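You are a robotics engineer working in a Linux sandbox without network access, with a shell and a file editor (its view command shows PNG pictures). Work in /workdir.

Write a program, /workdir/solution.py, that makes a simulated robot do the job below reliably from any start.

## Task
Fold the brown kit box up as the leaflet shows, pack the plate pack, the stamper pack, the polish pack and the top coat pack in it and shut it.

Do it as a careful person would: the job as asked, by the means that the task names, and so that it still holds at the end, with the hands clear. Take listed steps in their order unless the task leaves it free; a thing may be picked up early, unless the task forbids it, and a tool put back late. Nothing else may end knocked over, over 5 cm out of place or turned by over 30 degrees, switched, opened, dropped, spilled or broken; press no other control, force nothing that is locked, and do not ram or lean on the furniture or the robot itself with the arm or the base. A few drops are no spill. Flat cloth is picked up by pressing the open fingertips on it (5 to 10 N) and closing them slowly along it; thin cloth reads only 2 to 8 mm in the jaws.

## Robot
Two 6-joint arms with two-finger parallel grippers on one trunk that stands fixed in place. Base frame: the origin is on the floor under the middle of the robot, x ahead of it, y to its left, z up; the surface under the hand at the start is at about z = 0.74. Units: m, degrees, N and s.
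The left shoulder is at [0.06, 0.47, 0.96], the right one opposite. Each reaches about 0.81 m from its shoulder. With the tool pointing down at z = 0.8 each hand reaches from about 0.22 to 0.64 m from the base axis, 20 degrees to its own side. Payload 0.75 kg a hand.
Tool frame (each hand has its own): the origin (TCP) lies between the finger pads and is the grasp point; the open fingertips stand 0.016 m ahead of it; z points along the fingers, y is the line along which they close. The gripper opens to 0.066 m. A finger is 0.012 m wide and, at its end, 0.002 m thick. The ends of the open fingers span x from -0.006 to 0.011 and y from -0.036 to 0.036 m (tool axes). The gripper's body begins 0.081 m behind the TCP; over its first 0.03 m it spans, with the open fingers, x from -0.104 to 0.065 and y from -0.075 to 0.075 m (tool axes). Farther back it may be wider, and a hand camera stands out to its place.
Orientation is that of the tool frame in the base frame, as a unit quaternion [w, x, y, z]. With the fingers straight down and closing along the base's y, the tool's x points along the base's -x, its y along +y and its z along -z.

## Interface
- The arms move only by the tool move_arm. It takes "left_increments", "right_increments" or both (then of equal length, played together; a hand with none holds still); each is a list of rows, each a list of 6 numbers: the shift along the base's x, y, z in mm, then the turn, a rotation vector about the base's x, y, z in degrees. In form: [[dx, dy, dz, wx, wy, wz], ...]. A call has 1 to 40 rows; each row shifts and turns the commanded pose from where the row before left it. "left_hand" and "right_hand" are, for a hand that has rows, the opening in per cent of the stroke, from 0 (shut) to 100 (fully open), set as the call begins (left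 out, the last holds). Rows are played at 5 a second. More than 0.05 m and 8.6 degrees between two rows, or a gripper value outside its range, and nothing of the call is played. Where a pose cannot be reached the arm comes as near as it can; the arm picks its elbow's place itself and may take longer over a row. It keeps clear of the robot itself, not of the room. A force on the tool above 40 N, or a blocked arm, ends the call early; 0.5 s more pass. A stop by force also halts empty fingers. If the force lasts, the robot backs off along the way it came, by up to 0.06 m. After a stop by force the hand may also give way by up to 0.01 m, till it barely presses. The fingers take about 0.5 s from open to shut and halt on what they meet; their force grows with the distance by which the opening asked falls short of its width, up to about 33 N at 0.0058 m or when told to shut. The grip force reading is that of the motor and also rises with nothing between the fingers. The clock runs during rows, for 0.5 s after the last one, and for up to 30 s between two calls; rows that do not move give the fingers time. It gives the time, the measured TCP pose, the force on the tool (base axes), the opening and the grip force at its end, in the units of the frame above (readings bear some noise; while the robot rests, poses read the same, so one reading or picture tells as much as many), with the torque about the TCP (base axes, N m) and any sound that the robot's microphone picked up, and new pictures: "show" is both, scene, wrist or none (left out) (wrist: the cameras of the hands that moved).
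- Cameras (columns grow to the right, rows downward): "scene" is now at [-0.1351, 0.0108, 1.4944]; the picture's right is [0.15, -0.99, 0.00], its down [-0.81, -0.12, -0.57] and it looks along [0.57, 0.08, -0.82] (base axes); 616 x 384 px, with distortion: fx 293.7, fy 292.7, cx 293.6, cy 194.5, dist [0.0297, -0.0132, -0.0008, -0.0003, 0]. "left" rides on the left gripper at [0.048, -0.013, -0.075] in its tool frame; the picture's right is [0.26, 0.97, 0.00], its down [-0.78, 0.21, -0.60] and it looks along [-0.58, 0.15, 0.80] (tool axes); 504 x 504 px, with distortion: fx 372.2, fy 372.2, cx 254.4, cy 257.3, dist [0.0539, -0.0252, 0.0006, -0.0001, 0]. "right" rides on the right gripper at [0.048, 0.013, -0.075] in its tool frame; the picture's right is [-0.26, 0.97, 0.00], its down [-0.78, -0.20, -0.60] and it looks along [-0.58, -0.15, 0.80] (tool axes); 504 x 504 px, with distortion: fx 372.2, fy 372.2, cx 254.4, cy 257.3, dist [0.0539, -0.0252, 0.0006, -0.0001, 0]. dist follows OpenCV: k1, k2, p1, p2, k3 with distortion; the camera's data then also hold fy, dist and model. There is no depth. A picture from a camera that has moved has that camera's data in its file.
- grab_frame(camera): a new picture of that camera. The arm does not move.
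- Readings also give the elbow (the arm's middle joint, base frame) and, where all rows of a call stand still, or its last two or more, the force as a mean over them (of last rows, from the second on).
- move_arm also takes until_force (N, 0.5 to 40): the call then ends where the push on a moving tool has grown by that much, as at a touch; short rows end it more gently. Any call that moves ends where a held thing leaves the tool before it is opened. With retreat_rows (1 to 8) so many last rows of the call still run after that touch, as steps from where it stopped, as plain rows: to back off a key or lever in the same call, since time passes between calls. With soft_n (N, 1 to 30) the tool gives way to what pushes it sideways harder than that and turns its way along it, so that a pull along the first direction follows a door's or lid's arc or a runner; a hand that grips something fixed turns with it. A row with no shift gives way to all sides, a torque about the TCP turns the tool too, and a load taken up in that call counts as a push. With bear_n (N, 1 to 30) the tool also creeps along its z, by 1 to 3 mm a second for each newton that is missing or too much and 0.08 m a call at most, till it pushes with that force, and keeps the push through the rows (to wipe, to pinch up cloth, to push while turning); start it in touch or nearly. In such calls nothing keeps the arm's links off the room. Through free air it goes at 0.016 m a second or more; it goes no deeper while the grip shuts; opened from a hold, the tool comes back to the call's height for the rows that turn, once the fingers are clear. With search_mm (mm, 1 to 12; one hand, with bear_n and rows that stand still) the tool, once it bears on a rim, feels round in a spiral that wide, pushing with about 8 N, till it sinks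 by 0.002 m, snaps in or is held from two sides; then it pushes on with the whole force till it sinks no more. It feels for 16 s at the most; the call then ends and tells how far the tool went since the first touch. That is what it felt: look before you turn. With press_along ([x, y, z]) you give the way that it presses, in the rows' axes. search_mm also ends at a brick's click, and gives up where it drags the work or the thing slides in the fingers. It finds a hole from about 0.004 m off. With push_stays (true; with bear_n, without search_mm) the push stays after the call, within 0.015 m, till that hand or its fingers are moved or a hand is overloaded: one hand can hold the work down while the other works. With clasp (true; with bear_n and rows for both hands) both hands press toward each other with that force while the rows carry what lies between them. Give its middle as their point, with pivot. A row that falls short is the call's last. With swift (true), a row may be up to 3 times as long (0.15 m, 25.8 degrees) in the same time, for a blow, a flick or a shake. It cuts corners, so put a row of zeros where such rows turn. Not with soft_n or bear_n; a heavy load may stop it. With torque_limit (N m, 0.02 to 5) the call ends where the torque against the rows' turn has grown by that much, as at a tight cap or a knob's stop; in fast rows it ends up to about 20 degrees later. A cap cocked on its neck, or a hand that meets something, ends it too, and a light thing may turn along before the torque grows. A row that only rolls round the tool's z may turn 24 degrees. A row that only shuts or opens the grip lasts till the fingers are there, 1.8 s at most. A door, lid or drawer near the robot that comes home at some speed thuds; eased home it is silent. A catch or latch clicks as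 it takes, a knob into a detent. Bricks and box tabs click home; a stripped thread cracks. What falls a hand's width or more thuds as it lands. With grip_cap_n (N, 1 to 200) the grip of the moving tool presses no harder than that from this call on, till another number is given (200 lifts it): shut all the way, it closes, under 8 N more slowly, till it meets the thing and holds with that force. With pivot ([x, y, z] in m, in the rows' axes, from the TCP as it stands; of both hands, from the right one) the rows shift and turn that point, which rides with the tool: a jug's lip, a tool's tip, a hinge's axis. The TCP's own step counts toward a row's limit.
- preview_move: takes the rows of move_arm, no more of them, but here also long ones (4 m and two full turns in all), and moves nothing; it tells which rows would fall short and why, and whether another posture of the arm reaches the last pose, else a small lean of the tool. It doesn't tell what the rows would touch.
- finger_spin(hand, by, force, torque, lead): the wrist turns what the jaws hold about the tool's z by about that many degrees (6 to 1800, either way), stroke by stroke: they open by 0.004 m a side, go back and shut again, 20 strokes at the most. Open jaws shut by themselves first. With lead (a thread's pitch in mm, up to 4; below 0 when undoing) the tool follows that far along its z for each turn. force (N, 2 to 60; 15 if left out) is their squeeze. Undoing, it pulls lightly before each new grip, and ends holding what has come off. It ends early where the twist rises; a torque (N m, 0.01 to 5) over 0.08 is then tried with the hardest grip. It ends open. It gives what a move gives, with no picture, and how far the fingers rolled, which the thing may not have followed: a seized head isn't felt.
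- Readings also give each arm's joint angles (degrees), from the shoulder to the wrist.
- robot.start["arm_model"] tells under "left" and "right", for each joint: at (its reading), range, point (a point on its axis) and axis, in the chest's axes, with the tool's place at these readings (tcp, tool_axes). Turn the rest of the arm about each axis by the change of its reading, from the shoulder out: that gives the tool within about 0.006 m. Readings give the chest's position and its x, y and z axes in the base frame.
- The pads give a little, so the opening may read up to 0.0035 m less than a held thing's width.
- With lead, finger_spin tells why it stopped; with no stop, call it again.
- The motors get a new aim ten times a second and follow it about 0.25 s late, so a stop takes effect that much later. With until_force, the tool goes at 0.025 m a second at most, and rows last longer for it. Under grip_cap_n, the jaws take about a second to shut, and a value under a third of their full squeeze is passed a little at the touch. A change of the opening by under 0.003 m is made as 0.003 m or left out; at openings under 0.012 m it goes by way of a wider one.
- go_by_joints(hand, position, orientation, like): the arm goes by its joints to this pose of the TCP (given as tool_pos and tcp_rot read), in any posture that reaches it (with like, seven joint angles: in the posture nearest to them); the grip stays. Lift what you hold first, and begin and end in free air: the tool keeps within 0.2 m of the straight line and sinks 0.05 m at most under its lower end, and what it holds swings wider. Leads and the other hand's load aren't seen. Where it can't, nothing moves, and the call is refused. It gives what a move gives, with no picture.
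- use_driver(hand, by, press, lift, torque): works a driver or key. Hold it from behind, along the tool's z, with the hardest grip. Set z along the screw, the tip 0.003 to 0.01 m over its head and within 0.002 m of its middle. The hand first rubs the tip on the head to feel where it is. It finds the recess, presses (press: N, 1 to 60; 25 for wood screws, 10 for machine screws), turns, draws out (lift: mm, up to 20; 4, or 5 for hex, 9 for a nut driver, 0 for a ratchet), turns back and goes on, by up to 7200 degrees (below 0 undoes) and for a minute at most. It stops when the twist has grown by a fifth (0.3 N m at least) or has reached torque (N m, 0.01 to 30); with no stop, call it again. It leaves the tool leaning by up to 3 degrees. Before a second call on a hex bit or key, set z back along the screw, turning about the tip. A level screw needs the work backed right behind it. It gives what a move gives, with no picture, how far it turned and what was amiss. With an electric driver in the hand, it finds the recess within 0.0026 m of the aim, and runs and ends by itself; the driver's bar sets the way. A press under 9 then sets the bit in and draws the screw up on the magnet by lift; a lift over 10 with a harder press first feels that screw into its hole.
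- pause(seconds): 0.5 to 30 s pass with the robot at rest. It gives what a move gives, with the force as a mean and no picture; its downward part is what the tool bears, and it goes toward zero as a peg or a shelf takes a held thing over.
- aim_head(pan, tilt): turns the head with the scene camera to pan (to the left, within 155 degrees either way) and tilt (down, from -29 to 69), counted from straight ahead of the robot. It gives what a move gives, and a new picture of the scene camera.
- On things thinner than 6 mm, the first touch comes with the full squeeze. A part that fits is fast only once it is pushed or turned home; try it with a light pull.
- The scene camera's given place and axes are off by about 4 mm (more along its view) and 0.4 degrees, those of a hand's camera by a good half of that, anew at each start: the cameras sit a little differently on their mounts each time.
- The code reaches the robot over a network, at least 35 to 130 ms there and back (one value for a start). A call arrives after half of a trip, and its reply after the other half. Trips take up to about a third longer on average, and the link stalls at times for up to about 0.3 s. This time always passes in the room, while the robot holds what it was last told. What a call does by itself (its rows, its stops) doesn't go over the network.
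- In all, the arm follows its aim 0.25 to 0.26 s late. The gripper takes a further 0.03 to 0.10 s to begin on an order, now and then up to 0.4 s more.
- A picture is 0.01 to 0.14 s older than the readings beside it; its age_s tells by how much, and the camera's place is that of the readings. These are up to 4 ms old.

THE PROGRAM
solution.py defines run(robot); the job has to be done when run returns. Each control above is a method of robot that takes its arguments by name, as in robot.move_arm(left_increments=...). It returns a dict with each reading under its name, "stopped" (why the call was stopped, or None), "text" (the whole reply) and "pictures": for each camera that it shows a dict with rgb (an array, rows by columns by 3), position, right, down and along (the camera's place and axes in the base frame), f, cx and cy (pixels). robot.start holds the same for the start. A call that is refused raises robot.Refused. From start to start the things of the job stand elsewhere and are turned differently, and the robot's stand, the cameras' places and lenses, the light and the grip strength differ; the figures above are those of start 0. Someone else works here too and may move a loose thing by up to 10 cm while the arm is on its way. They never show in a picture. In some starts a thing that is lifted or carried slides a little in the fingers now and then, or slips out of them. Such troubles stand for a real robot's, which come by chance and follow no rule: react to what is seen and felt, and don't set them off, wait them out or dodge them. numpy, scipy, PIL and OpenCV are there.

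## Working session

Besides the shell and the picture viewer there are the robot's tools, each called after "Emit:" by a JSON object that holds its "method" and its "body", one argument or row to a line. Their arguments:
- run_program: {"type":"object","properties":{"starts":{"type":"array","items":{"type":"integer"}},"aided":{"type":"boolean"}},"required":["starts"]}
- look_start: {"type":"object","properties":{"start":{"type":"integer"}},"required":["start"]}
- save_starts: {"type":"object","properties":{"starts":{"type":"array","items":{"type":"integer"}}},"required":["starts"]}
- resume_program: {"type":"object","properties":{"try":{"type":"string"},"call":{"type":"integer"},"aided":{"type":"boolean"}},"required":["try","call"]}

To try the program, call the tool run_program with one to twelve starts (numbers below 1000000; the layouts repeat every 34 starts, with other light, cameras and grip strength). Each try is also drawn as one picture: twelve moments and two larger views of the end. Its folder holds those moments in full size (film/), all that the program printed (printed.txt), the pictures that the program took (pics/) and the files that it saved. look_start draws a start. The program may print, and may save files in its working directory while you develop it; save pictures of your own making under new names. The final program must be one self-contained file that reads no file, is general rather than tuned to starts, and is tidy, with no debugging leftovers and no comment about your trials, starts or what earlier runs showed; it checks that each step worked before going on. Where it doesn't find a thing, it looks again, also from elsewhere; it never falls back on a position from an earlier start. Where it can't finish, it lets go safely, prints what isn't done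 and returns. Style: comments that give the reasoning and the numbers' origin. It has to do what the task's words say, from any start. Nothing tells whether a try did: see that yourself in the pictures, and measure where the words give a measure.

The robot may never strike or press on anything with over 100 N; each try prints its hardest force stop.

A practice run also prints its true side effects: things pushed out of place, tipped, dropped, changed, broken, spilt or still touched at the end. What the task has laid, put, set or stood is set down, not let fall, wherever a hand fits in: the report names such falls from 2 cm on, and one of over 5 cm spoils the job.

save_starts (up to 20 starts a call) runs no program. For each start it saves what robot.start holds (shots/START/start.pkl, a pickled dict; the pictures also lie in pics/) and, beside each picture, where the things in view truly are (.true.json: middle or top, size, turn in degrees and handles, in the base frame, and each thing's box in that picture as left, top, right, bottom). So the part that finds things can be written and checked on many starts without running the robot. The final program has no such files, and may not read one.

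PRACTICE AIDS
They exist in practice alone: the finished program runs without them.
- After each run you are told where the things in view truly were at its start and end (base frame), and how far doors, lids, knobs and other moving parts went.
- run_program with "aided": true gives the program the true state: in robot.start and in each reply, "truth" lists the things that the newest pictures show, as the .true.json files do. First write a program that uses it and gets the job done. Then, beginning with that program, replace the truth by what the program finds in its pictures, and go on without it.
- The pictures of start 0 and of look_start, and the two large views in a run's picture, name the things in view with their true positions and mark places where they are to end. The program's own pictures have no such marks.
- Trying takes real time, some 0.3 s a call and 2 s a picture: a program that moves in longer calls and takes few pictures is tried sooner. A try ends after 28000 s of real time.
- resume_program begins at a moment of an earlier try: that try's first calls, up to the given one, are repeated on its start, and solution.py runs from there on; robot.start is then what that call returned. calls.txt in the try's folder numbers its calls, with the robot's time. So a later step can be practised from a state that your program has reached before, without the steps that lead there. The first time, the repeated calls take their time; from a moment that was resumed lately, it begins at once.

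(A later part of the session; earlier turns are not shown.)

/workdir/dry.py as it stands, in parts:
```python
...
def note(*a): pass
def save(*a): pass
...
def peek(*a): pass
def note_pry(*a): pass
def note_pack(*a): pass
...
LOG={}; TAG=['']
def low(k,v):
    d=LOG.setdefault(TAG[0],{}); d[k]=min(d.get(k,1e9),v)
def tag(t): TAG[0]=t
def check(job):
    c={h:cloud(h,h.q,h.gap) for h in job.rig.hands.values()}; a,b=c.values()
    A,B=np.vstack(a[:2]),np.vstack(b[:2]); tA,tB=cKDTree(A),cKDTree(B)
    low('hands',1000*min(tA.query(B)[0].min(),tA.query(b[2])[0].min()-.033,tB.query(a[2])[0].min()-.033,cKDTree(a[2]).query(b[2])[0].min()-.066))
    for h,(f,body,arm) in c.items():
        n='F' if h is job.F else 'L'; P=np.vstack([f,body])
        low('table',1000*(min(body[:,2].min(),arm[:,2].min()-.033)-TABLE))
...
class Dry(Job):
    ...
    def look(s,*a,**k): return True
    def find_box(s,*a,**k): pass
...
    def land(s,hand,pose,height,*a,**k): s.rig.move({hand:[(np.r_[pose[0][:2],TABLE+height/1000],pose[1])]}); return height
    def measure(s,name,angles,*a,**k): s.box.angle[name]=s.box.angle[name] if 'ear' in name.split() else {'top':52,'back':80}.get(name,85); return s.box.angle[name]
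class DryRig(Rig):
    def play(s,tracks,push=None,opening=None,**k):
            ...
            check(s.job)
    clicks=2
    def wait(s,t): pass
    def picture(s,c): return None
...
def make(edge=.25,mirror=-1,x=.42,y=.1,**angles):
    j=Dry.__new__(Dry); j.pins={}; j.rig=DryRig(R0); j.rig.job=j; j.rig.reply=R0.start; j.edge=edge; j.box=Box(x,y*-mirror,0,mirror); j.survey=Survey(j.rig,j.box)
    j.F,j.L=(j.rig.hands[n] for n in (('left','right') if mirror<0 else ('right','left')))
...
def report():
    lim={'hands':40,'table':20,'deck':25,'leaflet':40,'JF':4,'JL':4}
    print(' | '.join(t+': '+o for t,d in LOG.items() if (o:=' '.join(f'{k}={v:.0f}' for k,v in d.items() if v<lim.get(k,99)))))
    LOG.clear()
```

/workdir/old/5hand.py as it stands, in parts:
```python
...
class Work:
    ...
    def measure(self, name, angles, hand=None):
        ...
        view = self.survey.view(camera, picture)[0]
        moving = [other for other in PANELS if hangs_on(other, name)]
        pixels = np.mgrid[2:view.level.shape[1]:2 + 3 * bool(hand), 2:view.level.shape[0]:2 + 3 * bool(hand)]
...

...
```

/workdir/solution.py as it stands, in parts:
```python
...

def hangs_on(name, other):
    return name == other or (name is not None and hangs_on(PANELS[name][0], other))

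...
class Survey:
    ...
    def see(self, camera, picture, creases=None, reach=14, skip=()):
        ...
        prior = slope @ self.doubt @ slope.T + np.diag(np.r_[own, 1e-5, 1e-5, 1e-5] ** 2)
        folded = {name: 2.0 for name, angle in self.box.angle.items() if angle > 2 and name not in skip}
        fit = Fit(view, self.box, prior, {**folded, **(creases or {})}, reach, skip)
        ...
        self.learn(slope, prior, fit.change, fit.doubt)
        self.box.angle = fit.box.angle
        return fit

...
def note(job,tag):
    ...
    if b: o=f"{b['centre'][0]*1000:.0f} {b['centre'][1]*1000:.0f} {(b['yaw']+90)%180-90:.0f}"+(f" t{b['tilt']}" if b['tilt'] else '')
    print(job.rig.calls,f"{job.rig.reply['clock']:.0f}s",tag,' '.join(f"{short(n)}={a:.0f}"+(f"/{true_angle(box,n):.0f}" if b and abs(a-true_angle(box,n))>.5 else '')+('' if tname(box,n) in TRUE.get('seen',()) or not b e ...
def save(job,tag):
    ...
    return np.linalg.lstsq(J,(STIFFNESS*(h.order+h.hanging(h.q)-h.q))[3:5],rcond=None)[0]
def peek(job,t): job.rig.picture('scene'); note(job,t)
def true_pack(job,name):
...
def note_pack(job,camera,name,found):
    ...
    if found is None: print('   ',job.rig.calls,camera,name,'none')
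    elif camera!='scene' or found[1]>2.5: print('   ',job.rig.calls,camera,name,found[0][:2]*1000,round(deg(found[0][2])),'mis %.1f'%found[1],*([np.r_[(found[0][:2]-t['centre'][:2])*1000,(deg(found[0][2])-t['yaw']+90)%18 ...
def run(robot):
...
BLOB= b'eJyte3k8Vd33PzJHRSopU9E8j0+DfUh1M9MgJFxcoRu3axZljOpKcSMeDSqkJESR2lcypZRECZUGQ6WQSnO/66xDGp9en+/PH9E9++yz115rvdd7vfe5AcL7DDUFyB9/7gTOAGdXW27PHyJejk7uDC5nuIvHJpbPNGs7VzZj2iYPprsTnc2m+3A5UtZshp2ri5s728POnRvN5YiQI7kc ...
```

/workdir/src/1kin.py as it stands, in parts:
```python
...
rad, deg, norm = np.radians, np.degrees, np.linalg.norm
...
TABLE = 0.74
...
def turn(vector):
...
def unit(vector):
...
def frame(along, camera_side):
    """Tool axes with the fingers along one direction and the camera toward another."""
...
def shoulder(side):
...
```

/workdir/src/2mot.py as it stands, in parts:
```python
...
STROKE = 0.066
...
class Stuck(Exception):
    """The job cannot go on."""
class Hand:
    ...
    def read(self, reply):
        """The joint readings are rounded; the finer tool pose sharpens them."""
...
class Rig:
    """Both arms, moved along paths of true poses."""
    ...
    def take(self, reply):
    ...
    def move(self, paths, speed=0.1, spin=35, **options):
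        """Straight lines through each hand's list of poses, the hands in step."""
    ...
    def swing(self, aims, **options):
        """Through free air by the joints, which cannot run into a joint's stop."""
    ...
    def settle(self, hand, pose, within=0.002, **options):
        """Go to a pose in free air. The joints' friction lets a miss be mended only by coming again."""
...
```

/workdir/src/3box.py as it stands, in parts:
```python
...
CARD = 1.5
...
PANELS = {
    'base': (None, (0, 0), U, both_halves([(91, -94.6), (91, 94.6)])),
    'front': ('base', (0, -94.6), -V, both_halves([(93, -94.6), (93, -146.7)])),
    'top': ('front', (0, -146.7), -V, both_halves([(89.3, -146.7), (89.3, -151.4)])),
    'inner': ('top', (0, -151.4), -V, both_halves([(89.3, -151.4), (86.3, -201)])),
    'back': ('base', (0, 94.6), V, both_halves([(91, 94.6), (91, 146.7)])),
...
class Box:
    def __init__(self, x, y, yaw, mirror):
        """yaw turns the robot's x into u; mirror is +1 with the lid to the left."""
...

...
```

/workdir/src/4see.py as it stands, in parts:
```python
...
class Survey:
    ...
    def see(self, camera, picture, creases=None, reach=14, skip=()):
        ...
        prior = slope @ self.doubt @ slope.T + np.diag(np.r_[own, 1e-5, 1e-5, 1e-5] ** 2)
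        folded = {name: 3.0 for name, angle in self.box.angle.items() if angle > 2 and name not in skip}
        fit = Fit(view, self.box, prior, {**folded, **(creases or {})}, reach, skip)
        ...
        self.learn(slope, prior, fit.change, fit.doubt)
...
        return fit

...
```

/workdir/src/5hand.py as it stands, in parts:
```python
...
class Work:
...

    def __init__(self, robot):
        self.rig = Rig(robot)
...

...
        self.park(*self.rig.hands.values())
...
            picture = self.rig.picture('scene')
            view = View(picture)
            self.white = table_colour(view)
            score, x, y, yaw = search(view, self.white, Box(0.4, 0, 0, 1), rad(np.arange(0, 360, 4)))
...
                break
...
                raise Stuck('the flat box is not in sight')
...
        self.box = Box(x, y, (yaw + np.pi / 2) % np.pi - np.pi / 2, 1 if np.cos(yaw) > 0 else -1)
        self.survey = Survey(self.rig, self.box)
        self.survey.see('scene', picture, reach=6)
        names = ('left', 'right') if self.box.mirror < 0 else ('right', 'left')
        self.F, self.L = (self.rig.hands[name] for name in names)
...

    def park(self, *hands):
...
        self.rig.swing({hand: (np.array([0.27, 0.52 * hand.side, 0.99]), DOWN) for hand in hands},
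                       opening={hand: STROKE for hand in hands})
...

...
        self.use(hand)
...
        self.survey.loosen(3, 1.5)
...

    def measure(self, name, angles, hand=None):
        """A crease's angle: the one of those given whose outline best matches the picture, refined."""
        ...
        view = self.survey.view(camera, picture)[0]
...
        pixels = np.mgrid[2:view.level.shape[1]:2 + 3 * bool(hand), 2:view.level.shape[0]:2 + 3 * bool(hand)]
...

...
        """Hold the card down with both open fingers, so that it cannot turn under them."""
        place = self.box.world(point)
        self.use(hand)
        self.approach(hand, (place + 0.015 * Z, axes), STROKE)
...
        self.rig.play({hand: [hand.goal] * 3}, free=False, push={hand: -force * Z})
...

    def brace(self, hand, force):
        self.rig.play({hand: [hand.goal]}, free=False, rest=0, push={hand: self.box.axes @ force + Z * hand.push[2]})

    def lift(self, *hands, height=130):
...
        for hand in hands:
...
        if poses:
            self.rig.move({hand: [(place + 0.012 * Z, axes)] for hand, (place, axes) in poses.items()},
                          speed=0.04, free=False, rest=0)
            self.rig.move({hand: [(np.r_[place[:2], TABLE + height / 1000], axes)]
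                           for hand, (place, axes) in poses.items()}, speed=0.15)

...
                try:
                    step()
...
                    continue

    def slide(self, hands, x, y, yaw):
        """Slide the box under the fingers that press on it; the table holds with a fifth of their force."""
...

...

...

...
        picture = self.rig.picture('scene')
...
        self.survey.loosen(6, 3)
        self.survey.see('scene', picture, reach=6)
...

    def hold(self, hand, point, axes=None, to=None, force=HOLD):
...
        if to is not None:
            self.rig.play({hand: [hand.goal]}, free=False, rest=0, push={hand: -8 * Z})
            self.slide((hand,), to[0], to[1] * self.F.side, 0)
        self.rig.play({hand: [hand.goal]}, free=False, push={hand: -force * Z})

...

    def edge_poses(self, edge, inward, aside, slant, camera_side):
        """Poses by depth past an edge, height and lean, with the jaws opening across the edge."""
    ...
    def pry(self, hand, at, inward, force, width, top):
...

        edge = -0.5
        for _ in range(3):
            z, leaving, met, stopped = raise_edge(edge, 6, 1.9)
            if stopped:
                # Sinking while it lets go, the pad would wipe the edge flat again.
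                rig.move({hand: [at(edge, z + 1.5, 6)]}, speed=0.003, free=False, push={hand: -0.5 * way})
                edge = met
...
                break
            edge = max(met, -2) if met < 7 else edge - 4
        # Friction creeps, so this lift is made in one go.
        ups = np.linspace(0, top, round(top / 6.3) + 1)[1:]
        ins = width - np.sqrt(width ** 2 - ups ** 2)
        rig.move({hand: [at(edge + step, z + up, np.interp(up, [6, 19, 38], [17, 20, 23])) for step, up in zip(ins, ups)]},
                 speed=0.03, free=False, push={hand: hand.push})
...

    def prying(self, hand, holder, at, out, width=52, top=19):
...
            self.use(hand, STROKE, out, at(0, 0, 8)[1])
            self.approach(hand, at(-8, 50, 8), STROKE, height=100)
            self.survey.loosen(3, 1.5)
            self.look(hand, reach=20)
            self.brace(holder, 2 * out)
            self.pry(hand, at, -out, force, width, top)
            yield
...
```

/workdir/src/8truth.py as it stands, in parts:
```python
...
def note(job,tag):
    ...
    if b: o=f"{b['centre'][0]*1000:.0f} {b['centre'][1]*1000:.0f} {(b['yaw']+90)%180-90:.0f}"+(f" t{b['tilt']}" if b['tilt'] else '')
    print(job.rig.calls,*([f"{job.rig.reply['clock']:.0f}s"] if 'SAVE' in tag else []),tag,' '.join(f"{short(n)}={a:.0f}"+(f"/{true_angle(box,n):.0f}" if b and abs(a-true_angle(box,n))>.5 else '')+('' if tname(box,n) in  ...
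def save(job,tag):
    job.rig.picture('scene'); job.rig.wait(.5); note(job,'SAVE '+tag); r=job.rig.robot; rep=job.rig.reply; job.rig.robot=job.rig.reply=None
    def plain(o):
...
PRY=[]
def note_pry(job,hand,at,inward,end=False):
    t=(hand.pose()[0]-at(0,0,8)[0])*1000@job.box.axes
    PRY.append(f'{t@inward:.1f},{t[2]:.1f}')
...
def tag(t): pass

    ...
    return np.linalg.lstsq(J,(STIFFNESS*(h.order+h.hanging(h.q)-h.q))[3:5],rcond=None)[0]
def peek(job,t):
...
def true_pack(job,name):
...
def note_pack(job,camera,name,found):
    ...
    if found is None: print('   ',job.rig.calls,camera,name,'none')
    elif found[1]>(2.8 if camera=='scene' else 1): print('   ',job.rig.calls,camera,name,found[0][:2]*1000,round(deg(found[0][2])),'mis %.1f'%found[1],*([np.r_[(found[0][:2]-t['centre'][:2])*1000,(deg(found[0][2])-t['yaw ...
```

```bash
cd /workdir
mkdir -p old && cp src/5hand.py src/6fold.py src/7pack.py old/ && python3 - <<'E'
s=open('/workdir/src/4see.py').read()
s=s.replace("""        folded = {name: 2.0 for name""","""        folded = {name: 3.0 for name""")
s=s.replace("""        self.box.angle = fit.box.angle
""","""        self.box.angle.update({name: fit.box.angle[name] for name in creases or ()})
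""")
open('/workdir/src/4see.py','w').write(s)

s=open('/workdir/src/5hand.py').read()
a=s.index("    def __init__(self, robot):"); b=s.index("    def park(self")
s=s[:a]+'''    def __init__(self, robot):
        self.rig = Rig(robot)
        self.box = None
        self.pins = {}      # the point of the box that a hand presses on

    def find_blank(self):
        """Find the flat box. F is the hand by its front wall, L the one by its lid."""
        self.park(*self.rig.hands.values())
        for pan in (0, 20, -20, None):
            picture = self.rig.picture('scene')
            view = View(picture)
            self.white = table_colour(view)
            score, x, y, yaw = search(view, self.white, Box(0.4, 0, 0, 1), rad(np.arange(0, 360, 4)))
            if score > 0.55:
                break
            if pan is None:
                raise Stuck('the flat box is not in sight')
            self.rig.take(self.rig.robot.aim_head(pan=pan, tilt=55))
        self.box = Box(x, y, (yaw + np.pi / 2) % np.pi - np.pi / 2, 1 if np.cos(yaw) > 0 else -1)
        self.survey = Survey(self.rig, self.box)
        self.survey.see('scene', picture, reach=6)
        names = ('left', 'right') if self.box.mirror < 0 else ('right', 'left')
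        self.F, self.L = (self.rig.hands[name] for name in names)
        self.calibrate()
        self.find_table_edge()

'''+s[b:]
s=s.replace('''    def park(self, *hands):
        self.rig.swing(''','''    def park(self, *hands):
        """Wait high and to the side, where the head sees the whole table."""
        self.lift(*hands)
        self.rig.swing(''')
s=s.replace('''    def measure(self, name, angles, hand=None):''','''    def look_from_end(self, hand, skip=()):
        """From above the hand's own end of the base, where both corners stand out against the table."""
        out = V if hand is self.L else -V
        self.use(hand)
        self.approach(hand, self.box.pose(out * 190 + 135 * Z, -Z, out), STROKE)
        self.survey.loosen(3, 1.5)
        self.look(hand, reach=20, skip=skip)

    def measure(self, name, angles, hand=None):''')
s=s.replace("moving = [other for other in PANELS if hangs_on(other, name)]","moving = carried_by(name)")
a=s.index("    def press(self"); b=s.index("    def brace(")
s=s[:a]+'''    def press(self, hand, point, axes, force):
        """Hold the card down with both open fingers, so that it cannot turn under them."""
        place = self.box.world(point)
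        self.use(hand)
        self.approach(hand, (place + 0.015 * Z, axes), STROKE)
        if self.box_has_moved():
            raise Stuck('the box has been moved')
        self.land(hand, (place, axes), max(CARD, point[2]))
        self.rig.play({hand: [hand.goal] * 3}, free=False, push={hand: -force * Z})
        self.pins[hand.name] = point

'''+s[b:]
a=s.index("    def lift(self"); b=s.index("    def slide(")
s=s[:a]+'''    def lift(self, *hands, height=130):
        poses = {hand: hand.pose(hand.goal) for hand in hands if hand.pose(hand.goal)[0][2] < TABLE + height / 1000 - 0.005}
        for hand in hands:
            self.pins.pop(hand.name, None)
        if poses:
            self.rig.move({hand: [(place + 0.012 * Z, axes)] for hand, (place, axes) in poses.items()},
                          speed=0.04, free=False, rest=0)
            self.rig.move({hand: [(np.r_[place[:2], TABLE + height / 1000], axes)]
                           for hand, (place, axes) in poses.items()}, speed=0.15)

    def let_go(self):
        """After a mishap: open the fingers, go straight up and out of the way."""
        for hand in self.rig.hands.values():
            for step in (lambda: self.rig.play({hand: [hand.goal]}, free=False, opening={hand: max(hand.gap, 0.03)},
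                                               rest=3, grip_cap_n=200),
                         lambda: self.lift(hand), lambda: self.park(hand)):
                try:
                    step()
                except Stuck:
                    continue

'''+s[b:]
a=s.index("    def find_box(self"); b=s.index("    def edge_poses(")
s=s[:a]+'''    def search_box(self, picture, turns=30):
        view = self.survey.view('scene', picture)[0]
        return search(view, self.white, self.box, self.box.yaw + rad(np.arange(-turns, turns + 1, 3)))

    def box_has_moved(self):
        score, x, y, yaw = self.search_box(self.rig.picture('scene'))
        return norm([x - self.box.x, y - self.box.y, 0.15 * (yaw - self.box.yaw)]) > 0.02

    def find_box(self, turns=30):
        picture = self.rig.picture('scene')
        score, *place = self.search_box(picture, turns)
        if score < 0.4:
            raise Stuck('the box is not in sight')
        self.box.x, self.box.y, self.box.yaw = place
        self.survey.loosen(6, 3)
        self.survey.see('scene', picture, reach=6)
        if score < .7: note(self, 'found %.2f' % score)  #D

    def hold(self, hand, point, axes=None, to=None, force=HOLD):
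        """Pin the box at a point, after sliding it square to a place: x, and y toward the front hand."""
        if self.pins.get(hand.name) != point:
            self.press(hand, point, reaching(hand, self.box.world(point)) if axes is None else axes, 8)
        if to is not None:
            self.rig.play({hand: [hand.goal]}, free=False, rest=0, push={hand: -8 * Z})
            self.slide((hand,), to[0], to[1] * self.F.side, 0)
        self.rig.play({hand: [hand.goal]}, free=False, push={hand: -force * Z})

    def tilted(self, hand, lean, camera_side):
        """Axes for holding: the tips lead toward the other hand, and the jaws open along u."""
        return self.box.pose(Z, leaning(V if hand is self.F else -V, lean), camera_side)[1]

'''+s[b:]
a=s.index("        edge = -0.5\n")
s=s[:a]+'''        edge = -0.5
        for _ in range(3):
            z, leaving, met, stopped = raise_edge(edge, 6, 1.9)
            if stopped:
                # Sinking while it lets go, the pad would wipe the edge flat again.
                rig.move({hand: [at(edge, z + 1.5, 6)]}, speed=0.003, free=False, push={hand: -0.5 * way})
                edge = met
                z = raise_edge(edge, 11, 0.3, leaving)[0]
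                break
            edge = max(met, -2) if met < 7 else edge - 4
        # Friction creeps, so this lift is made in one go.
        ups = np.linspace(0, top, round(top / 6.3) + 1)[1:]
        ins = width - np.sqrt(width ** 2 - ups ** 2)
        rig.move({hand: [at(edge + step, z + up, np.interp(up, [6, 19, 38], [17, 20, 23])) for step, up in zip(ins, ups)]},
                 speed=0.03, free=False, push={hand: hand.push})
        note_pry(self, hand, at, inward, 2)  #D

    def prying(self, hand, holder, at, out, width=52, top=19):
        """Pry at an edge, a little differently each time, till the caller has seen it come up."""
        for force in (2.3, 2.3, 2.8, 1.9, 2.5, 3.2):
            self.use(hand, STROKE, out, at(0, 0, 8)[1])
            self.approach(hand, at(-8, 50, 8), STROKE, height=100)
            self.survey.loosen(3, 1.5)
            self.look(hand, reach=20)
            self.brace(holder, 2 * out)
            self.pry(hand, at, -out, force, width, top)
            yield
        raise Stuck('an edge of the box would not come up')


'''
open('/workdir/src/5hand.py','w').write(s)

s=open('/workdir/src/3box.py').read()
a=s.index("def hangs_on")
s=s[:a]+'''def carried_by(name):
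    """A panel and all that hang on it."""
    return [name] + [panel for child in PANELS if PANELS[child][0] == name for panel in carried_by(child)]


'''
open('/workdir/src/3box.py','w').write(s)
E
cat > src/6fold.py <<'E'
# ---------------------------------------------------------------- folding
# A crease springs back to about 0.6 of the angle at which it was held for some seconds.
CREEP_TIME = 9


class Folding(Work):
    """The leaflet's steps 2 to 10. One hand holds the box and slides it to where the other can work.

    The places, as x and as y toward the front hand, keep that hand clear of the robot's deck
    and of the leaflet, and the edge that it pries on the table.
    """

    def straighten(self):
        """Slide the blank square to the robot with both hands."""
        box, x, y = self.box, max(0.37, self.edge + 0.08), 0.1 * self.F.side
        for hand, point in ((self.F, (0, -120, 0)), (self.L, (0, 220, 0))):
            self.press(hand, point, reaching(hand, box.world(point), Box(x, y, 0, box.mirror).world(point)), 7)
        self.slide((self.F, self.L), x, y, 0)
        self.park(self.F, self.L)

    def fold_over(self, name, holder, hand, edge, aside, slant, camera_side, most, rest):
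        """Pry a flat panel up, and hold it over at the angle `most`, from which it springs back to `rest`."""
        box, rig = self.box, self.rig
        crease, out = np.r_[PANELS[name][1], 0], PANELS[name][2]
        width = (np.r_[edge, 0] - crease) @ out
        at = self.edge_poses(edge, -out, aside, slant, camera_side)

        def arc(angle):
            c, s, radius = np.cos(rad(angle)), np.sin(rad(angle)), width * np.interp(angle, [50, 80], [0.82, 0.69])
            return at(width - radius * c - 2 * s, radius * s - 2 * c, np.interp(angle, [25, 155], [22, 35]))

        self.moving = carried_by(name)  #D
        for _ in self.prying(hand, holder, at, out, width, 0.72 * width):
            rig.move({hand: [arc(angle) for angle in np.linspace(58, most, 7)]}, speed=0.07, free=False)
            rig.wait(CREEP_TIME)
            peek(self, 'held')  #D
            rig.move({hand: [arc(angle) for angle in np.linspace(most, 0.7 * rest, 6)]}, speed=0.1, free=False)
            self.brace(holder, 0 * U)
            self.lift(hand)
            self.survey.loosen(4, 2)
            self.look(hand, reach=28, skip=carried_by(name))
            if self.measure(name, np.arange(0, 120, 5), hand) > 0.65 * rest:
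                break
        box.angle[name] = rest
        self.moving = []  #D

    def far_side(self):
        # The holder stands nearly in line with the push, so that the blank doesn't turn.
        self.hold(self.L, (-75, 15, 0), to=(max(0.37, self.edge + 0.08), 0.1))
        self.fold_over('far side', self.L, self.F, (143.2, -20), V, 25, -V, 155, 82)
        self.park(self.F, self.L)

    def near_side(self):
        self.hold(self.F, (28, -60, 0), self.tilted(self.F, 28, -V), (max(0.45, self.edge + 0.18), 0.1))
        self.fold_over('near side', self.F, self.L, (-143.2, 20), -V, 25, V, 155, 82)
        self.park(self.F, self.L)

    def ears(self, hand, wall, most):
        """Swing each ear round in the slot between the fingers, which also keeps its side upright."""
        box, rig = self.box, self.rig
        out = V if wall == 'back' else -V
        names = {'far %s ear' % wall: U, 'near %s ear' % wall: -U}

        def at(across, angle):
            along = out * np.cos(rad(angle)) - across * np.sin(rad(angle))
            crease = across * (93 if wall == 'front' else 91) + out * 92.1
            # Which way the camera faces is set by the range of the wrist's roll.
            return box.pose(crease + along * 46 + 32 * Z, leaning(-out, 10), along * across[0])

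        for _ in range(4):
            self.look_from_end(hand, skip=names)
            open_ears = [name for name in names if self.measure(name, np.arange(0, 105, 5), hand) < 55]
            if not open_ears:
                box.angle.update({name: 90.0 for name in names})
                return
            for name in open_ears:
                self.moving = [name, PANELS[name][0]]  #D
                start = box.angle[name] * (box.angle[name] > 20)
                self.approach(hand, at(names[name], start), 0.03, height=85)
                rig.play({hand: [hand.goal]}, free=False, opening={hand: 0.005}, rest=2)
                rig.move({hand: [at(names[name], angle) for angle in np.linspace(start, most, 12)]}, speed=0.05, free=False)
                rig.wait(CREEP_TIME)
                peek(self, 'held')  #D
                rig.move({hand: [at(names[name], angle) for angle in np.linspace(most, 88, 6)]}, speed=0.06, free=False)
                rig.play({hand: [hand.goal]}, free=False, opening={hand: 0.03})
                self.lift(hand, height=85)
                box.angle[name] = 90.0
        raise Stuck('the %s ears would not stay folded' % wall)

    def hold_for_front(self):
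        self.hold(self.L, (0, 75, 0), self.tilted(self.L, 28, -V), (max(0.42, self.edge + 0.12), 0.1))

    def front_ears(self):
        self.hold_for_front()
        self.ears(self.F, 'front', 155)

    def crease_top(self):
        """Crease the wall top while the front wall still lies on the table.

        The upright wall has no stop behind it, and would give before this crease does.
        Pushed along the table at the raised edge, the card buckles at the wall top instead.
        """
        F, rig = self.F, self.rig
        at = self.edge_poses((0, -148), V, U, 0, -U)
        self.moving = carried_by('front')  #D
        for _ in self.prying(F, self.L, self.edge_poses((0, -201), V, U, 0, -U), -V):
            peek(self, 'pried')  #D
            rig.move({F: [at(-48, 22, 35), at(-42, 18, 40)]}, speed=0.04, free=False)
            peek(self, 'under')  #D
            rig.move({F: [at(-45, 16, 5), at(-38, 25, 3), at(-27, 36, 3), at(-14, 43, 5)]}, speed=0.04, free=False,
                     push={F: self.box.axes @ V * 2})
            peek(self, 'buckled')  #D
            rig.move({F: [at(5, 43, 10)]}, speed=0.04, free=False)
            rig.wait(5)
            peek(self, 'held')  #D
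            rig.move({F: [at(-12, 39, 15), at(-24, 32, 35), at(-36, 26, 35)]}, speed=0.04, free=False)
            self.brace(self.L, 0 * V)
            if self.measure('top', np.arange(0, 90, 5)) > 25:
                self.box.angle['top'] = 52.0
                return

    def raise_front(self):
        """Lift the wall a little by the inner wall, get one finger behind it and push it up to the ears."""
        F, rig, box = self.F, self.rig, self.box
        at = self.edge_poses((0, -94.6), V, U, 0, -U)

        def on_inner(front, top):
            """The fingertips halfway down the inner wall, along it."""
            point = box.on('inner', (0, -175, 0), {'front': front, 'top': top, 'inner': 0})
            return at(point[1] + 94.6, point[2], 90 - front - top)

        def behind(angle, radius, lean):
            c, s = np.cos(rad(angle)), np.sin(rad(angle))
            return at(-radius * c - 2 * s, radius * s - 2 * c, lean)

        self.use(F)
        rig.move({F: [on_inner(0, 52)]}, speed=0.04, free=False)
        rig.play({F: [F.goal]}, free=False, opening={F: 0}, rest=5, grip_cap_n=8)
        rig.move({F: [on_inner(front, 50) for front in (15, 30, 45, 60)]}, speed=0.04, free=False, rest=5)
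        peek(self, 'lifted')  #D
        rig.move({F: [on_inner(45, 48), on_inner(30, 48)]}, speed=0.04, free=False)
        rig.play({F: [F.goal]}, free=False, opening={F: STROKE}, rest=3, grip_cap_n=200)
        peek(self, 'dropped')  #D
        self.use(F, STROKE, -V, at(0, 0, 0)[1])
        rig.move({F: [at(-75, 35, 35), at(-62, 14, 50), behind(24, 43, 58)]}, speed=0.04, free=False)
        # Leaning far over, the fingers let the inner wall pass under the leading one.
        for part in ([behind(45, 43, 65), behind(68, 43, 67)], [behind(82, 42, 66)]):
            rig.move({F: part}, speed=0.04, free=False, push={F: box.axes @ V})
            peek(self, 'raising')  #D
        box.angle['top'] = 40.0
        if self.measure('front', np.arange(0, 100, 5)) < 60:
            raise Stuck('the front wall did not come up')

    def close_top(self):
        """The leading finger folds the inner wall over and down, while the other keeps the front wall upright.

        Past upright the wall would throw the ears inward, so the push is trimmed to keep the fingers where it stands.
        """
        F, rig, box = self.F, self.rig, self.box
        at = self.edge_poses((0, -94.6), V, U, 0, -U)
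        self.use(F)

        def step(angle, force):
            radius = np.interp(angle, [45, 65, 90, 120], [46, 40, 35, 33])
            behind = np.array([-0.75, np.interp(angle, [90, 120, 150, 160], [40, 33, 24, 22])])
            across = np.array([radius * np.sin(rad(angle)) + 4 * (angle > 100), 53 + radius * np.cos(rad(angle))]) - behind
            pose = at(*(behind + across / 2), deg(np.arctan2(across[1], across[0])))
            rig.move({F: [pose]}, speed=0.04, free=False, opening={F: norm(across) / 1000}, push={F: box.axes @ V * force})
            return (self.tip(F) - box.local(pose[0]))[1]

        step(32, 0.8)
        upright, force = step(32, 1.6) - 1.8, 0.9
        peek(self, 'stop %.1f' % upright)  #D
        for angle, ease in zip((32, 45, 55, 65, 77, 90, 102, 115, 130, 145, 160), (0, 0.1, 0.4, 0.3) + (0,) * 7):
            force -= ease
            for _ in range(3):
                miss = step(angle, force) - upright
                force = np.clip(force - miss / 4, -2, 3)
                if abs(miss) < 0.8 or angle > 110:
                    break
            if angle in (55, 90, 130, 160): peek(self, 'to %d f%.1f' % (angle, force))  #D

    def seat_tabs(self):
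        """Pinched, the tabs stand over their slots; the fingers then wipe them down till both click."""
        F, rig = self.F, self.rig
        at = self.edge_poses((0, -94.6), V, U, 0, -U)
        rig.move({F: [at(8, 8, 0)]}, speed=0.02, free=False, opening={F: 0.022})
        for height, grip in ((8, 22), (17, 14), (17, 14), (12, 30)) * 2:
            if F.gap < 0.008:
                rig.play({F: [F.goal]}, free=False, opening={F: 0.012}, rest=2)
            rig.move({F: [at(2.3, height, 0)]}, speed=0.03, free=False)
            rig.play({F: [F.goal]}, free=False, opening={F: 0}, rest=7, grip_cap_n=grip)
            pinched = F.gap  #D
            rig.play({F: [F.goal] * 3}, free=False, push={F: -22 * Z}, opening={F: 0}, rest=3, grip_cap_n=12)
            peek(self, 'wiped %.1f %.1f %s' % (pinched * 1000, F.gap * 1000, self.tip(F)[1:]))  #D
            rig.play({F: [F.goal]}, free=False)
            if rig.clicks >= 2:
                break
        rig.play({F: [F.goal]}, free=False, opening={F: 0.03}, rest=2, grip_cap_n=200)
        self.lift(F)
        if rig.clicks < 2:
            raise Stuck('the tabs did not click home')

    def front_wall(self):
        self.hold_for_front()
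        self.crease_top()
        save(self, 'creased')  #D
        self.raise_front()
        self.close_top()
        self.seat_tabs()
        self.box.angle.update({name: 89.5 for name in carried_by('front') + ['far side', 'near side']})
        self.moving = []  #D

    def hold_wall(self, lean):
        """Hold the tray by its front wall's top. Pressed hard or drawn outward there, it would tip."""
        self.hold(self.F, (0, -91, 53.6), self.tilted(self.F, lean, V), force=13)
        self.brace(self.F, 1.2 * V)

    def hold_floor(self, to=None):
        self.hold(self.F, (0, -35, 0), self.tilted(self.F, 10, V), to)

    def back_ears(self):
        self.hold(self.L, (0, 75, 0), self.tilted(self.L, 28, -V), (max(0.4, self.edge + 0.08), 0.02), 8)
        self.park(self.L)
        self.hold_wall(20)
        self.ears(self.L, 'back', 160)
        self.lift(self.F)

    def on_lid(self, back, lid, along, lean):
        """A fingertip on the lid's outer face, so many mm from its crease, at these angles of back wall and lid."""
        point = self.box.on('lid', (0, 146.7 + along, -1), {'back': back, 'lid': lid})
        return self.edge_poses((0, 94.6), -V, U, 0, -U)(94.6 - point[1], point[2], lean)

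    def raise_lid(self, end):
        """Lift the lid and the back wall halfway, by the edge that lies so many mm from the lid's crease.

        Pushed at its very end, the lid would bend at its own crease. So the fingers
        turn flatter than the lid and reach under it, and the back wall's crease gives first.
        """
        F, L, rig = self.F, self.L, self.rig
        self.moving = carried_by('back')  #D
        for _ in self.prying(L, F, self.edge_poses((0, 147.5 + end), -V, U, 0, -U), V):
            peek(self, 'pried')  #D
            # The edge lies on the very end of the pad, so some push stays on till the finger is well under it.
            rig.move({L: [self.on_lid(9, 0, end - 5, 38), self.on_lid(14, 0, np.interp(end, [182, 226], [174, 208]), 56)]},
                     speed=0.04, spin=20, free=False, push={L: 0.5 * L.push})
            self.brace(F, V * (1.2 if self.pins[F.name][2] else 0))
            rig.move({L: [self.on_lid(20, 0, np.interp(end, [182, 226], [166, 186]), 70), self.on_lid(28, 0, 163, 70),
                          self.on_lid(45, 2, 162, 68)]}, speed=0.07, free=False)
            if self.measure('back', np.arange(0, 70, 5)) > 30:
                return

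    def back_wall(self):
        """Stand the back wall up against the ears, then lay the lid down again, where the table backs it."""
        F, L, box, rig = self.F, self.L, self.box, self.rig
        self.hold_floor((max(0.4, self.edge + 0.08), 0.02))
        self.raise_lid(226)
        way = [self.on_lid(*step) for step in ((28, 0, 163, 70), (45, 2, 162, 68), (60, 4, 163, 64), (75, 6, 164, 60), (87, 8, 164, 55))]
        rig.move({L: way[2:]}, speed=0.1, free=False)
        if self.measure('back', np.arange(50, 110, 5)) < 75:
            raise Stuck('the back wall did not come up')
        rig.move({L: way[-2::-1] + [self.on_lid(26, 0, 250, 70)]}, speed=0.12, free=False)
        peek(self, 'down')  #D
        self.use(L)
        axes = self.tilted(L, 20, -V)
        way = [(box.world(box.on('lid', (0, 305, 0), {'back': angle, 'lid': 0})), axes) for angle in (65, 50, 35, 20, 12, 5)]
        self.approach(L, way[0], STROKE, height=290)
        rig.move({L: way[1:]}, speed=0.1, free=False)
        self.land(L, (box.world((0, 305, 0)), axes), CARD)
        rig.play({L: [L.goal] * 3}, free=False, push={L: -8 * Z})
        box.angle['back'], self.pins[L.name] = 0.0, (0, 305, 0)
        self.slide((F, L), max(0.43, self.edge + 0.16), 0.18 * F.side, 0)
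        self.lift(F)

    def near_wing(self):
        self.hold(self.L, (0, 305, 0), self.tilted(self.L, 20, -V), (max(0.43, self.edge + 0.16), 0.18))
        self.fold_over('near wing', self.L, self.F, (-130, 215), V, 15, -V, 165, 91)
        self.park(self.F, self.L)

    def hold_lid(self):
        self.hold(self.F, (-15, 180, 0), self.tilted(self.F, 15, V), (max(0.37, self.edge + 0.08), 0.13))

    def far_wing(self):
        self.hold_lid()
        self.fold_over('far wing', self.F, self.L, (130, 270), -V, 25, V, 165, 91)

    def flap(self):
        """The flap is left short of upright: its spring against the inner wall is what keeps the box shut."""
        self.hold_lid()
        self.fold_over('flap', self.F, self.L, (0, 373), U, 0, -U, 120, 70)
        self.park(self.F, self.L)


E
cat > src/7pack.py <<'E'
# ---------------------------------------------------------------- packing and shutting
GRIP = 9        # N on a pack, which is a light carton
ASIDE = 0.54    # m to the side, past the reach of the flat blank and of the fingers at its ends
# Each pack's place in the box: mm ahead of its middle, mm to the robot's left, and its turn.
# This leaves room for the fingers between the packs, and for wings and flap along the walls.
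BERTHS = {'plate': (0, -32, 0), 'stamper': (-46, 38, 90), 'polish': (46, 38, 90), 'top coat': (0, 38, 90)}


class Job(Folding):
    def spot_pack(self, name, hand=None):
        """The pack's x, y and yaw if a camera has the whole of it in view, else None."""
        camera = hand.name if hand else 'scene'
        found = find_pack(self.survey.view(camera, self.rig.picture(camera))[0], self.white, name)
        note_pack(self, camera, name, found)  #D
        return found[0] if found and found[1] < (2.5 if hand else 3.5) else None

    def locate(self, name):
        """Look for a pack from the head, then with each hand's camera over its half of the table."""
        where = self.spot_pack(name)
        for hand in (self.F, self.L):
            if where is None:
                for x, y in ((0.36, 0.1), (0.3, 0.28), (0.5, 0.28), (0.5, 0.5), (0.3, 0.5)):
                    self.rig.swing({hand: (np.array([x, y * hand.side, 0.96]), turn(V * rad(20)) @ DOWN)}, rest=2)
                    where = self.spot_pack(name, hand)
                    if where is not None:
                        break
                self.park(hand)
        if where is None:
            raise Stuck('the %s pack is not in sight' % name)
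        return where

    def over(self, hand, where, height, back=0):
        """The fingertips so many mm over a pack's place and back toward the camera's side, closing across the pack."""
        place, lengthwise = np.r_[where[:2], TABLE + height / 1000], turn(Z * where[2]) @ U
        away = (place - shoulder(hand.side)) * [1, 1, 0]
        lengthwise *= -np.sign(lengthwise @ away)
        place = place + lengthwise * back / 1000
        # Pointing straight down, the tool reaches 0.57 m from the shoulder; beyond that it has to lean.
        lean = np.arcsin(np.clip((norm((place - shoulder(hand.side))[:2]) - 0.565) / 0.216, 0, 0.7))
        return place, frame(leaning(unit(away), deg(lean)), lengthwise)

    def pick(self, hand, name, where):
        """Shut the fingers on a pack and give its place; None if it is no longer there."""
        rig, (_, width, height) = self.rig, PACKS[name][0]
        self.use(hand)
        self.approach(hand, self.over(hand, where, 110, 70), STROKE)
        where = self.spot_pack(name, hand)
        if where is None:
            return None
        # A last look from close by, in case somebody has moved it meanwhile.
        self.approach(hand, self.over(hand, where, 65, 25), STROKE, height=65)
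        closer = self.spot_pack(name, hand)
        if closer is None or norm(closer[:2] - where[:2]) > 0.015:
            return None
        closer[2] = where[2]
        rig.settle(hand, self.over(hand, closer, height + 12), opening={hand: min(STROKE, width / 1000 + 0.024)})
        rig.move({hand: [self.over(hand, closer, height - 14)]}, speed=0.05, free=False)
        rig.play({hand: [hand.goal]}, free=False, opening={hand: 0}, rest=7, grip_cap_n=GRIP)
        return closer

    def carry(self, name, where, goal, clearance):
        """Move a pack, its underside so many mm over the table. The caller looks whether it has arrived."""
        rig, (_, width, height) = self.rig, PACKS[name][0]
        hand = rig.hands['left' if where[1] > 0 else 'right']

        def holds():
            if abs(hand.gap * 1000 - width) > 4: print('    gap', name, round(hand.gap * 1000, 1))  #D
            return abs(hand.gap * 1000 - width) < 7

        def bring(place):
            rig.settle(hand, self.over(hand, place, height - 14 + clearance), speed=0.12, spin=50)
            if place is goal and self.box_has_moved():
                raise Stuck('the box has been moved')
            if holds():
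                rig.move({hand: [self.over(hand, place, height - 16)]}, speed=0.05, free=False, rest=2)

        where = self.pick(hand, name, where)
        if where is not None:
            try:
                if holds():
                    self.lift(hand, height=height - 14 + clearance)
                    bring(goal)
            except Stuck:
                bring(where)
                raise
            finally:
                rig.play({hand: [hand.goal]}, free=False, opening={hand: min(STROKE, max(hand.gap, width / 1000) + 0.008)},
                         rest=2, grip_cap_n=200)
        self.park(hand)

    def clear_table(self):
        """Set the packs aside by the table's ends, since the box needs the room, and some lie on it."""
        for _ in range(12):
            places = {name: self.locate(name) for name in PACKS}
            inmost = {name: np.abs(pack_corners(name, *where)[:, 1]).min() for name, where in places.items()}
            name = min(inmost, key=inmost.get)
            if inmost[name] > ASIDE - 0.06:
                self.find_box()
                return
            where = places.pop(name)
            spots = [np.array([x, np.sign(where[1]) * ASIDE, 0]) for x in np.arange(max(0.33, self.edge + 0.09), 0.6, 0.02)]
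            self.carry(name, where, max(spots, key=lambda spot: min(
                0.14, *(norm((spot - other)[:2]) for other in places.values()))), 38)
        raise Stuck('the %s pack could not be set aside' % name)

    def pack(self, name):
        box, (u, y, yaw) = self.box, BERTHS[name]
        for _ in range(6):
            self.find_box()
            where = self.locate(name)
            # The wings hang 87 mm from the middle, and the flap's edge swings in to about 82.
            if np.abs(box.local(pack_corners(name, *where))[:, :2]).max() < 81:
                peek(self, 'packed %s %s' % (name, true_pack(self, name)))  #D
                return
            self.carry(name, where, np.r_[box.world((u, y * box.mirror, 0))[:2], box.yaw + rad(yaw)], 72)
        raise Stuck('the %s pack would not go in' % name)

    def pack_all(self):
        """The tray goes to the middle, where both hands reach into it pointing down."""
        if norm([self.box.x - max(0.36, self.edge + 0.085), self.box.y, 0.1 * self.box.yaw]) > 0.02:
            self.hold_floor((max(0.36, self.edge + 0.085), 0.0))
            self.park(self.F, self.L)
        for name in PACKS:
            self.pack(name)

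    def swing_lid_over(self):
        """Raise the lid and fold it forward, till one finger stands behind the back wall and the other on the lid."""
        F, L, rig = self.F, self.L, self.rig
        behind = self.edge_poses((0, 96), -V, U, 0, -U)
        self.hold_wall(25)
        self.raise_lid(182)
        rig.move({L: [self.on_lid(*step) for step in ((60, 5, 163, 68), (75, 8, 164, 68), (88, 12, 165, 68),
                                                      (90, 22, 165, 68), (90, 32, 165, 68), (90, 32, 20, 66))]},
                 speed=0.08, free=False)
        peek(self, 'up')  #D
        rig.move({L: [behind(0, 52, 66), behind(0, 34, 65), behind(0, 31, 52), behind(0, 28, 47)]}, speed=0.04, free=False)
        peek(self, 'corner')  #D

    def tuck_flap(self):
        """One finger takes the lid down by its end, the other bends the flap in past the front wall."""
        F, L, box, rig = self.F, self.L, self.box, self.rig
        at = self.edge_poses((0, 0), V, U, 0, -U)

        def go(v, z, lean, gap, force=0.0, down=0.0):
            """By the upper fingertip's place. Both arms give by some mm, which the push makes up for."""
            middle = np.array([v, z]) - gap / 2 * np.array([np.cos(rad(lean)), np.sin(rad(lean))])
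            rig.move({F: [at(*middle, lean)], L: [L.pose(L.goal)]}, speed=0.04, free=False, opening={F: (gap - 2) / 1000},
                     push={F: box.axes @ V * force - down * Z, L: box.axes @ V * -0.7 * force})
            peek(self, 'at %d %d' % (v, z))  #D

        rig.move({F: [(box.world((0, -100, 66)), F.pose(F.goal)[1]), (box.world((0, -150, 80)), F.pose(F.goal)[1])]},
                 speed=0.06, free=False)
        self.pins.clear()
        self.use(F)
        self.approach(F, at(-82, 160, 12), 0.06, height=160)
        peek(self, 'above')  #D
        save(self, 'above')  #D
        go(-51, 112, 12, 62)
        go(-55, 113, 19, 40, 0.3)
        go(-42, 100, 28, 40, 1.5)
        go(-45, 79, 30, 40, 1.5)
        go(-45, 79, 8, 40, 0.5)
        go(-45, 76, 5, 66)
        go(-45, 53, 5, 66, down=4)
        rig.wait(CREEP_TIME)
        rig.move({F: [at(-78, 70, 5)], L: [(L.pose(L.goal)[0] + box.axes @ V * 0.015 + 0.01 * Z, L.pose(L.goal)[1])]},
                 speed=0.04, free=False)
        peek(self, 'let go')  #D
        self.park(F, L)

    def shut(self):
        box = self.box
        self.swing_lid_over()
        self.tuck_flap()
        box.angle.update(back=89.0, lid=90.0, flap=88.0)
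        self.rig.wait(3)
        self.look_from_end(self.F, skip=carried_by('lid'))
        angle = self.measure('lid', np.arange(30, 96, 2), self.F)
        self.park(self.F)
        self.rig.wait(10); peek(self, 'later')  #D

    def attempt(self, step):
        """After a mishap the hands go clear, the box is looked for anew and the step begins again."""
        for left in (0,):
            try:
                return step()
            except Stuck as trouble:
                print('STUCK', trouble); peek(self, 'stuck'); self.rig.picture('left'); self.rig.picture('right')  #D
                self.let_go()
                if not left and 'been moved' not in str(trouble):
                    raise
                self.find_box(turns=90)
                return step()


E
cat > src/9a.py <<'E'
def run(robot):
    job = load(robot, BLOB) if 'BLOB' in globals() else Job(robot)  #D
    steps = [(job.find_blank, 'finding the box'), (job.clear_table, 'making room'), (job.straighten, 'squaring the box'),
             (job.far_side, 'the far side'), (job.near_side, 'the near side'), (job.front_ears, 'the front ears'),
             (job.front_wall, 'the front wall'), (job.back_ears, 'the back ears'), (job.back_wall, 'the back wall'),
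             (job.near_wing, 'the near wing'), (job.far_wing, 'the far wing'), (job.flap, 'the flap'),
             (job.pack_all, 'packing'), (job.shut, 'shutting the box')]
    for number, (step, _) in enumerate(steps):
        if number < getattr(job, 'done', 0): continue  #D
        try:
            job.attempt(step)
            job.done = number + 1; save(job, step.__name__)  #D
        except Stuck as trouble:
            print('Stopped, since %s. Not done: %s.' % (trouble, ', '.join(name for _, name in steps[number:])))
            return
E
python3 - <<'E'
s=open('/workdir/src/8truth.py').read()
a=s.index("def note_pry"); b=s.index("def tag(")
s=s[:a]+'''def note_pry(job,hand,at,inward,end=False):
    t=(hand.pose()[0]-at(0,0,8)[0])*1000@job.box.axes
    PRY.append(f'{t@inward:.1f},{t[2]:.1f}')
    if end: builtins.print(job.rig.calls,'pry',' '.join(PRY[:-1] or PRY),file=open('pry.txt','a')); PRY.clear()
'''+s[b:]
s=s.replace("    elif camera!='scene' or found[1]>2.5:","    elif found[1]>(2.8 if camera=='scene' else 1):")
s=s.replace("def peek(job,t): job.rig.picture('scene'); note(job,t)","def peek(job,t):\n    if job.box: job.rig.picture('scene'); note(job,t)")
s=s.replace("job.rig.wait(.5); note(job,'SAVE '+tag)","job.rig.picture('scene'); job.rig.wait(.5); note(job,'SAVE '+tag)")
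s=s.replace("""print(job.rig.calls,f"{job.rig.reply['clock']:.0f}s",tag,""","""print(job.rig.calls,*([f"{job.rig.reply['clock']:.0f}s"] if 'SAVE' in tag else []),tag,""")
open('/workdir/src/8truth.py','w').write(s)
s=open('/workdir/dry.py').read()
s=s.replace("    def find_box(s,*a,**k): pass","    def find_box(s,*a,**k): pass\n    def box_has_moved(s): return False\n    def pry(s,hand,at,inward,force,width,top): s.rig.move({hand:[at(-5,0,6),at(0,0,11),at(width-np.sqrt(width**2-top**2),top,20)]})")
s=s.replace("j=Dry.__new__(Dry);","j=Dry.__new__(Dry); j.pins={};")
s=s.replace("s.box.angle[name]=s.rest.get(name,s.rest.get(name.split()[-1],0)); return s.box.angle[name]","s.box.angle[name]=s.box.angle[name] if 'ear' in name.split() else {'top':52,'back':80}.get(name,85); return s.box.angle[name]")
s=s.replace("    def wait(s,t): pass","    clicks=2\n    def wait(s,t): pass")
open('/workdir/dry.py','w').write(s)
E
cat > t5.py <<'E'
from dry import *
for edge in (.19,.32):
  for mirror in (-1,1):
    job=make(edge,mirror,.42,.05)
    try:
        for n in 'straighten far_side near_side front_ears front_wall back_ears back_wall near_wing far_wing flap'.split():
            tag(n); getattr(job,n)()
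        tag('mid'); job.hold_floor((max(0.36, job.edge + 0.085), 0.0)); job.park(job.F,job.L)
        tag('sweep')
        job.spot_pack=lambda *a:None
        try: job.locate('plate')
        except Stuck as e: print(e) if 'sight' not in str(e) else 0
        tag('shut'); job.shut()
    except Stuck as e: print(TAG,e)
    report()
E
python3 t5.py
```

```text
['front_wall'] the tabs did not click home
near_side: hands=28 F:far side=0 F:far front ear=0 | front_ears: hands=40 L:near back ear=4 | front_wall: F:far front ear=11
['front_wall'] the tabs did not click home
near_side: hands=28 F:far side=0 F:far front ear=0 | front_ears: hands=40 L:near back ear=4 | front_wall: F:far front ear=11
['front_ears'] the right hand cannot reach [0.5   0.025 0.741]
near_side: hands=28 F:far side=0 F:far front ear=0 | front_ears: JL=1
['front_ears'] the left hand cannot reach [ 0.5   -0.025  0.741]
near_side: hands=28 F:far side=0 F:far front ear=0 | front_ears: JL=1
```

```bash
cd /workdir && sed -i 's/self.tilted(self.L, 28, -V)/self.tilted(self.L, 34, -V)/' src/6fold.py && sed -i 's/    clicks=2/    clicks=property(lambda s:2,lambda s,v:0)/' dry.py && python3 t5.py
```

```text
near_side: hands=28 F:far side=0 F:far front ear=0 | front_ears: L:near back ear=3 | front_wall: F:far front ear=11 | back_ears: hands=22 F:front=0 F:top=1 F:inner=1 F:far front ear=8 F:near front ear=8 | back_wall: F:top=1 F:inner=0 F:front=0 F:far front ear=0 F:near front ear=0 | near_wing: hands=33 | far_wing: F:near wing=0 | flap: hands=39 | mid: F:top=10 F:inner=10 F:far back ear=0 F:near back ear=0 | shut: F:front=0 F:top=1 F:inner=1 F:far front ear=8 F:near front ear=8
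near_side: hands=28 F:far side=0 F:far front ear=0 | front_ears: L:near back ear=3 | front_wall: F:far front ear=11 | back_ears: hands=22 F:front=0 F:top=1 F:inner=1 F:far front ear=8 F:near front ear=8 | back_wall: F:top=1 F:inner=0 F:front=0 F:far front ear=0 F:near front ear=0 | near_wing: hands=33 | far_wing: F:near wing=0 | flap: hands=39 | mid: F:top=10 F:inner=10 F:far back ear=0 F:near back ear=0 | shut: F:front=0 F:top=1 F:inner=1 F:far front ear=8 F:near front ear=8
near_side: hands=28 F:far side=0 F:far front ear=0 | front_ears: JL=2 L:near back ear=0 L:near side=0 | front_wall: F:far front ear=11 | back_ears: hands=22 L:near back ear=9 F:front=0 F:top=1 F:inner=1 F:far front ear=8 F:near front ear=8 | back_wall: F:top=1 F:inner=0 F:front=0 F:far front ear=0 F:near front ear=0 F:far side=4 | near_wing: hands=33 | far_wing: F:near wing=0 | flap: hands=39 | mid: F:top=10 F:inner=10 F:far back ear=0 F:near back ear=0 | shut: F:front=0 F:top=1 F:inner=1 F:far front ear=8 F:near front ear=8
near_side: hands=28 F:far side=0 F:far front ear=0 | front_ears: JL=2 L:near back ear=0 L:near side=0 | front_wall: F:far front ear=11 | back_ears: hands=22 L:near back ear=9 F:front=0 F:top=1 F:inner=1 F:far front ear=8 F:near front ear=8 | back_wall: F:top=1 F:inner=0 F:front=0 F:far front ear=0 F:near front ear=0 F:far side=4 | near_wing: hands=33 | far_wing: F:near wing=0 | flap: hands=39 | mid: F:top=10 F:inner=10 F:far back ear=0 F:near back ear=0 | shut: F:front=0 F:top=1 F:inner=1 F:far front ear=8 F:near front ear=8
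```

```bash
cd /workdir && python3 - <<'E'
s=open('dry.py').read()
s=s.replace("    def box_has_moved(s)","    def slide(s,*a):\n        m=s.moving; s.moving=list(PANELS); Job.slide(s,*a); s.moving=m\n    def box_has_moved(s)")
s=s.replace("d=LOG.setdefault(TAG[0],{}); d[k]=min(d.get(k,1e9),v)","d=LOG.setdefault(TAG[0],{})\n    if v<d.get(k,1e9):\n        f=sys._getframe(); w=[]\n        while f:\n            if f.f_code.co_filename=='<string>' and f.f_code.co_name not in('play','move','swing','settle','<listcomp>'): w.append(f.f_code.co_name)\n            f=f.f_back\n        WH[TAG[0],k]='/'.join(w[:2])\n    d[k]=min(d.get(k,1e9),v)")
s=s.replace("LOG={};","LOG={}; WH={};").replace("f'{k}={v:.0f}'","f'{k}={v:.0f}({WH[t,k]})'")
open('dry.py','w').write(s)
E
sed -i 's/for mirror in (-1,1)/for mirror in (-1,)/' t5.py; python3 t5.py
```

```text
near_side: hands=28(fold_over/near_side) F:far side=10(hold/near_side) F:far front ear=7(hold/near_side) | front_wall: F:far front ear=11(seat_tabs/front_wall) | back_ears: hands=22(ears/back_ears) F:front=0(press/hold) F:top=1(press/hold) F:inner=1(press/hold) F:far front ear=8(press/hold) F:near front ear=8(press/hold) | back_wall: F:top=10(press/hold) F:inner=10(press/hold) | near_wing: hands=33(prying/fold_over) | flap: hands=39(fold_over/flap) | mid: F:top=10(press/hold) F:inner=10(press/hold) | shut: F:front=0(press/hold) F:top=1(press/hold) F:inner=1(press/hold) F:far front ear=8(press/hold) F:near front ear=8(press/hold)
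near_side: hands=28(fold_over/near_side) F:far side=10(hold/near_side) F:far front ear=7(hold/near_side) | front_ears: JL=2(press/hold) | front_wall: F:far front ear=11(seat_tabs/front_wall) | back_ears: hands=22(ears/back_ears) F:front=0(press/hold) F:top=1(press/hold) F:inner=1(press/hold) F:far front ear=8(press/hold) F:near front ear=8(press/hold) | back_wall: F:top=10(press/hold) F:inner=10(press/hold) | near_wing: hands=33(prying/fold_over) | flap: hands=39(fold_over/flap) | mid: F:top=10(press/hold) F:inner=10(press/hold) | shut: F:front=0(press/hold) F:top=1(press/hold) F:inner=1(press/hold) F:far front ear=8(press/hold) F:near front ear=8(press/hold)
```

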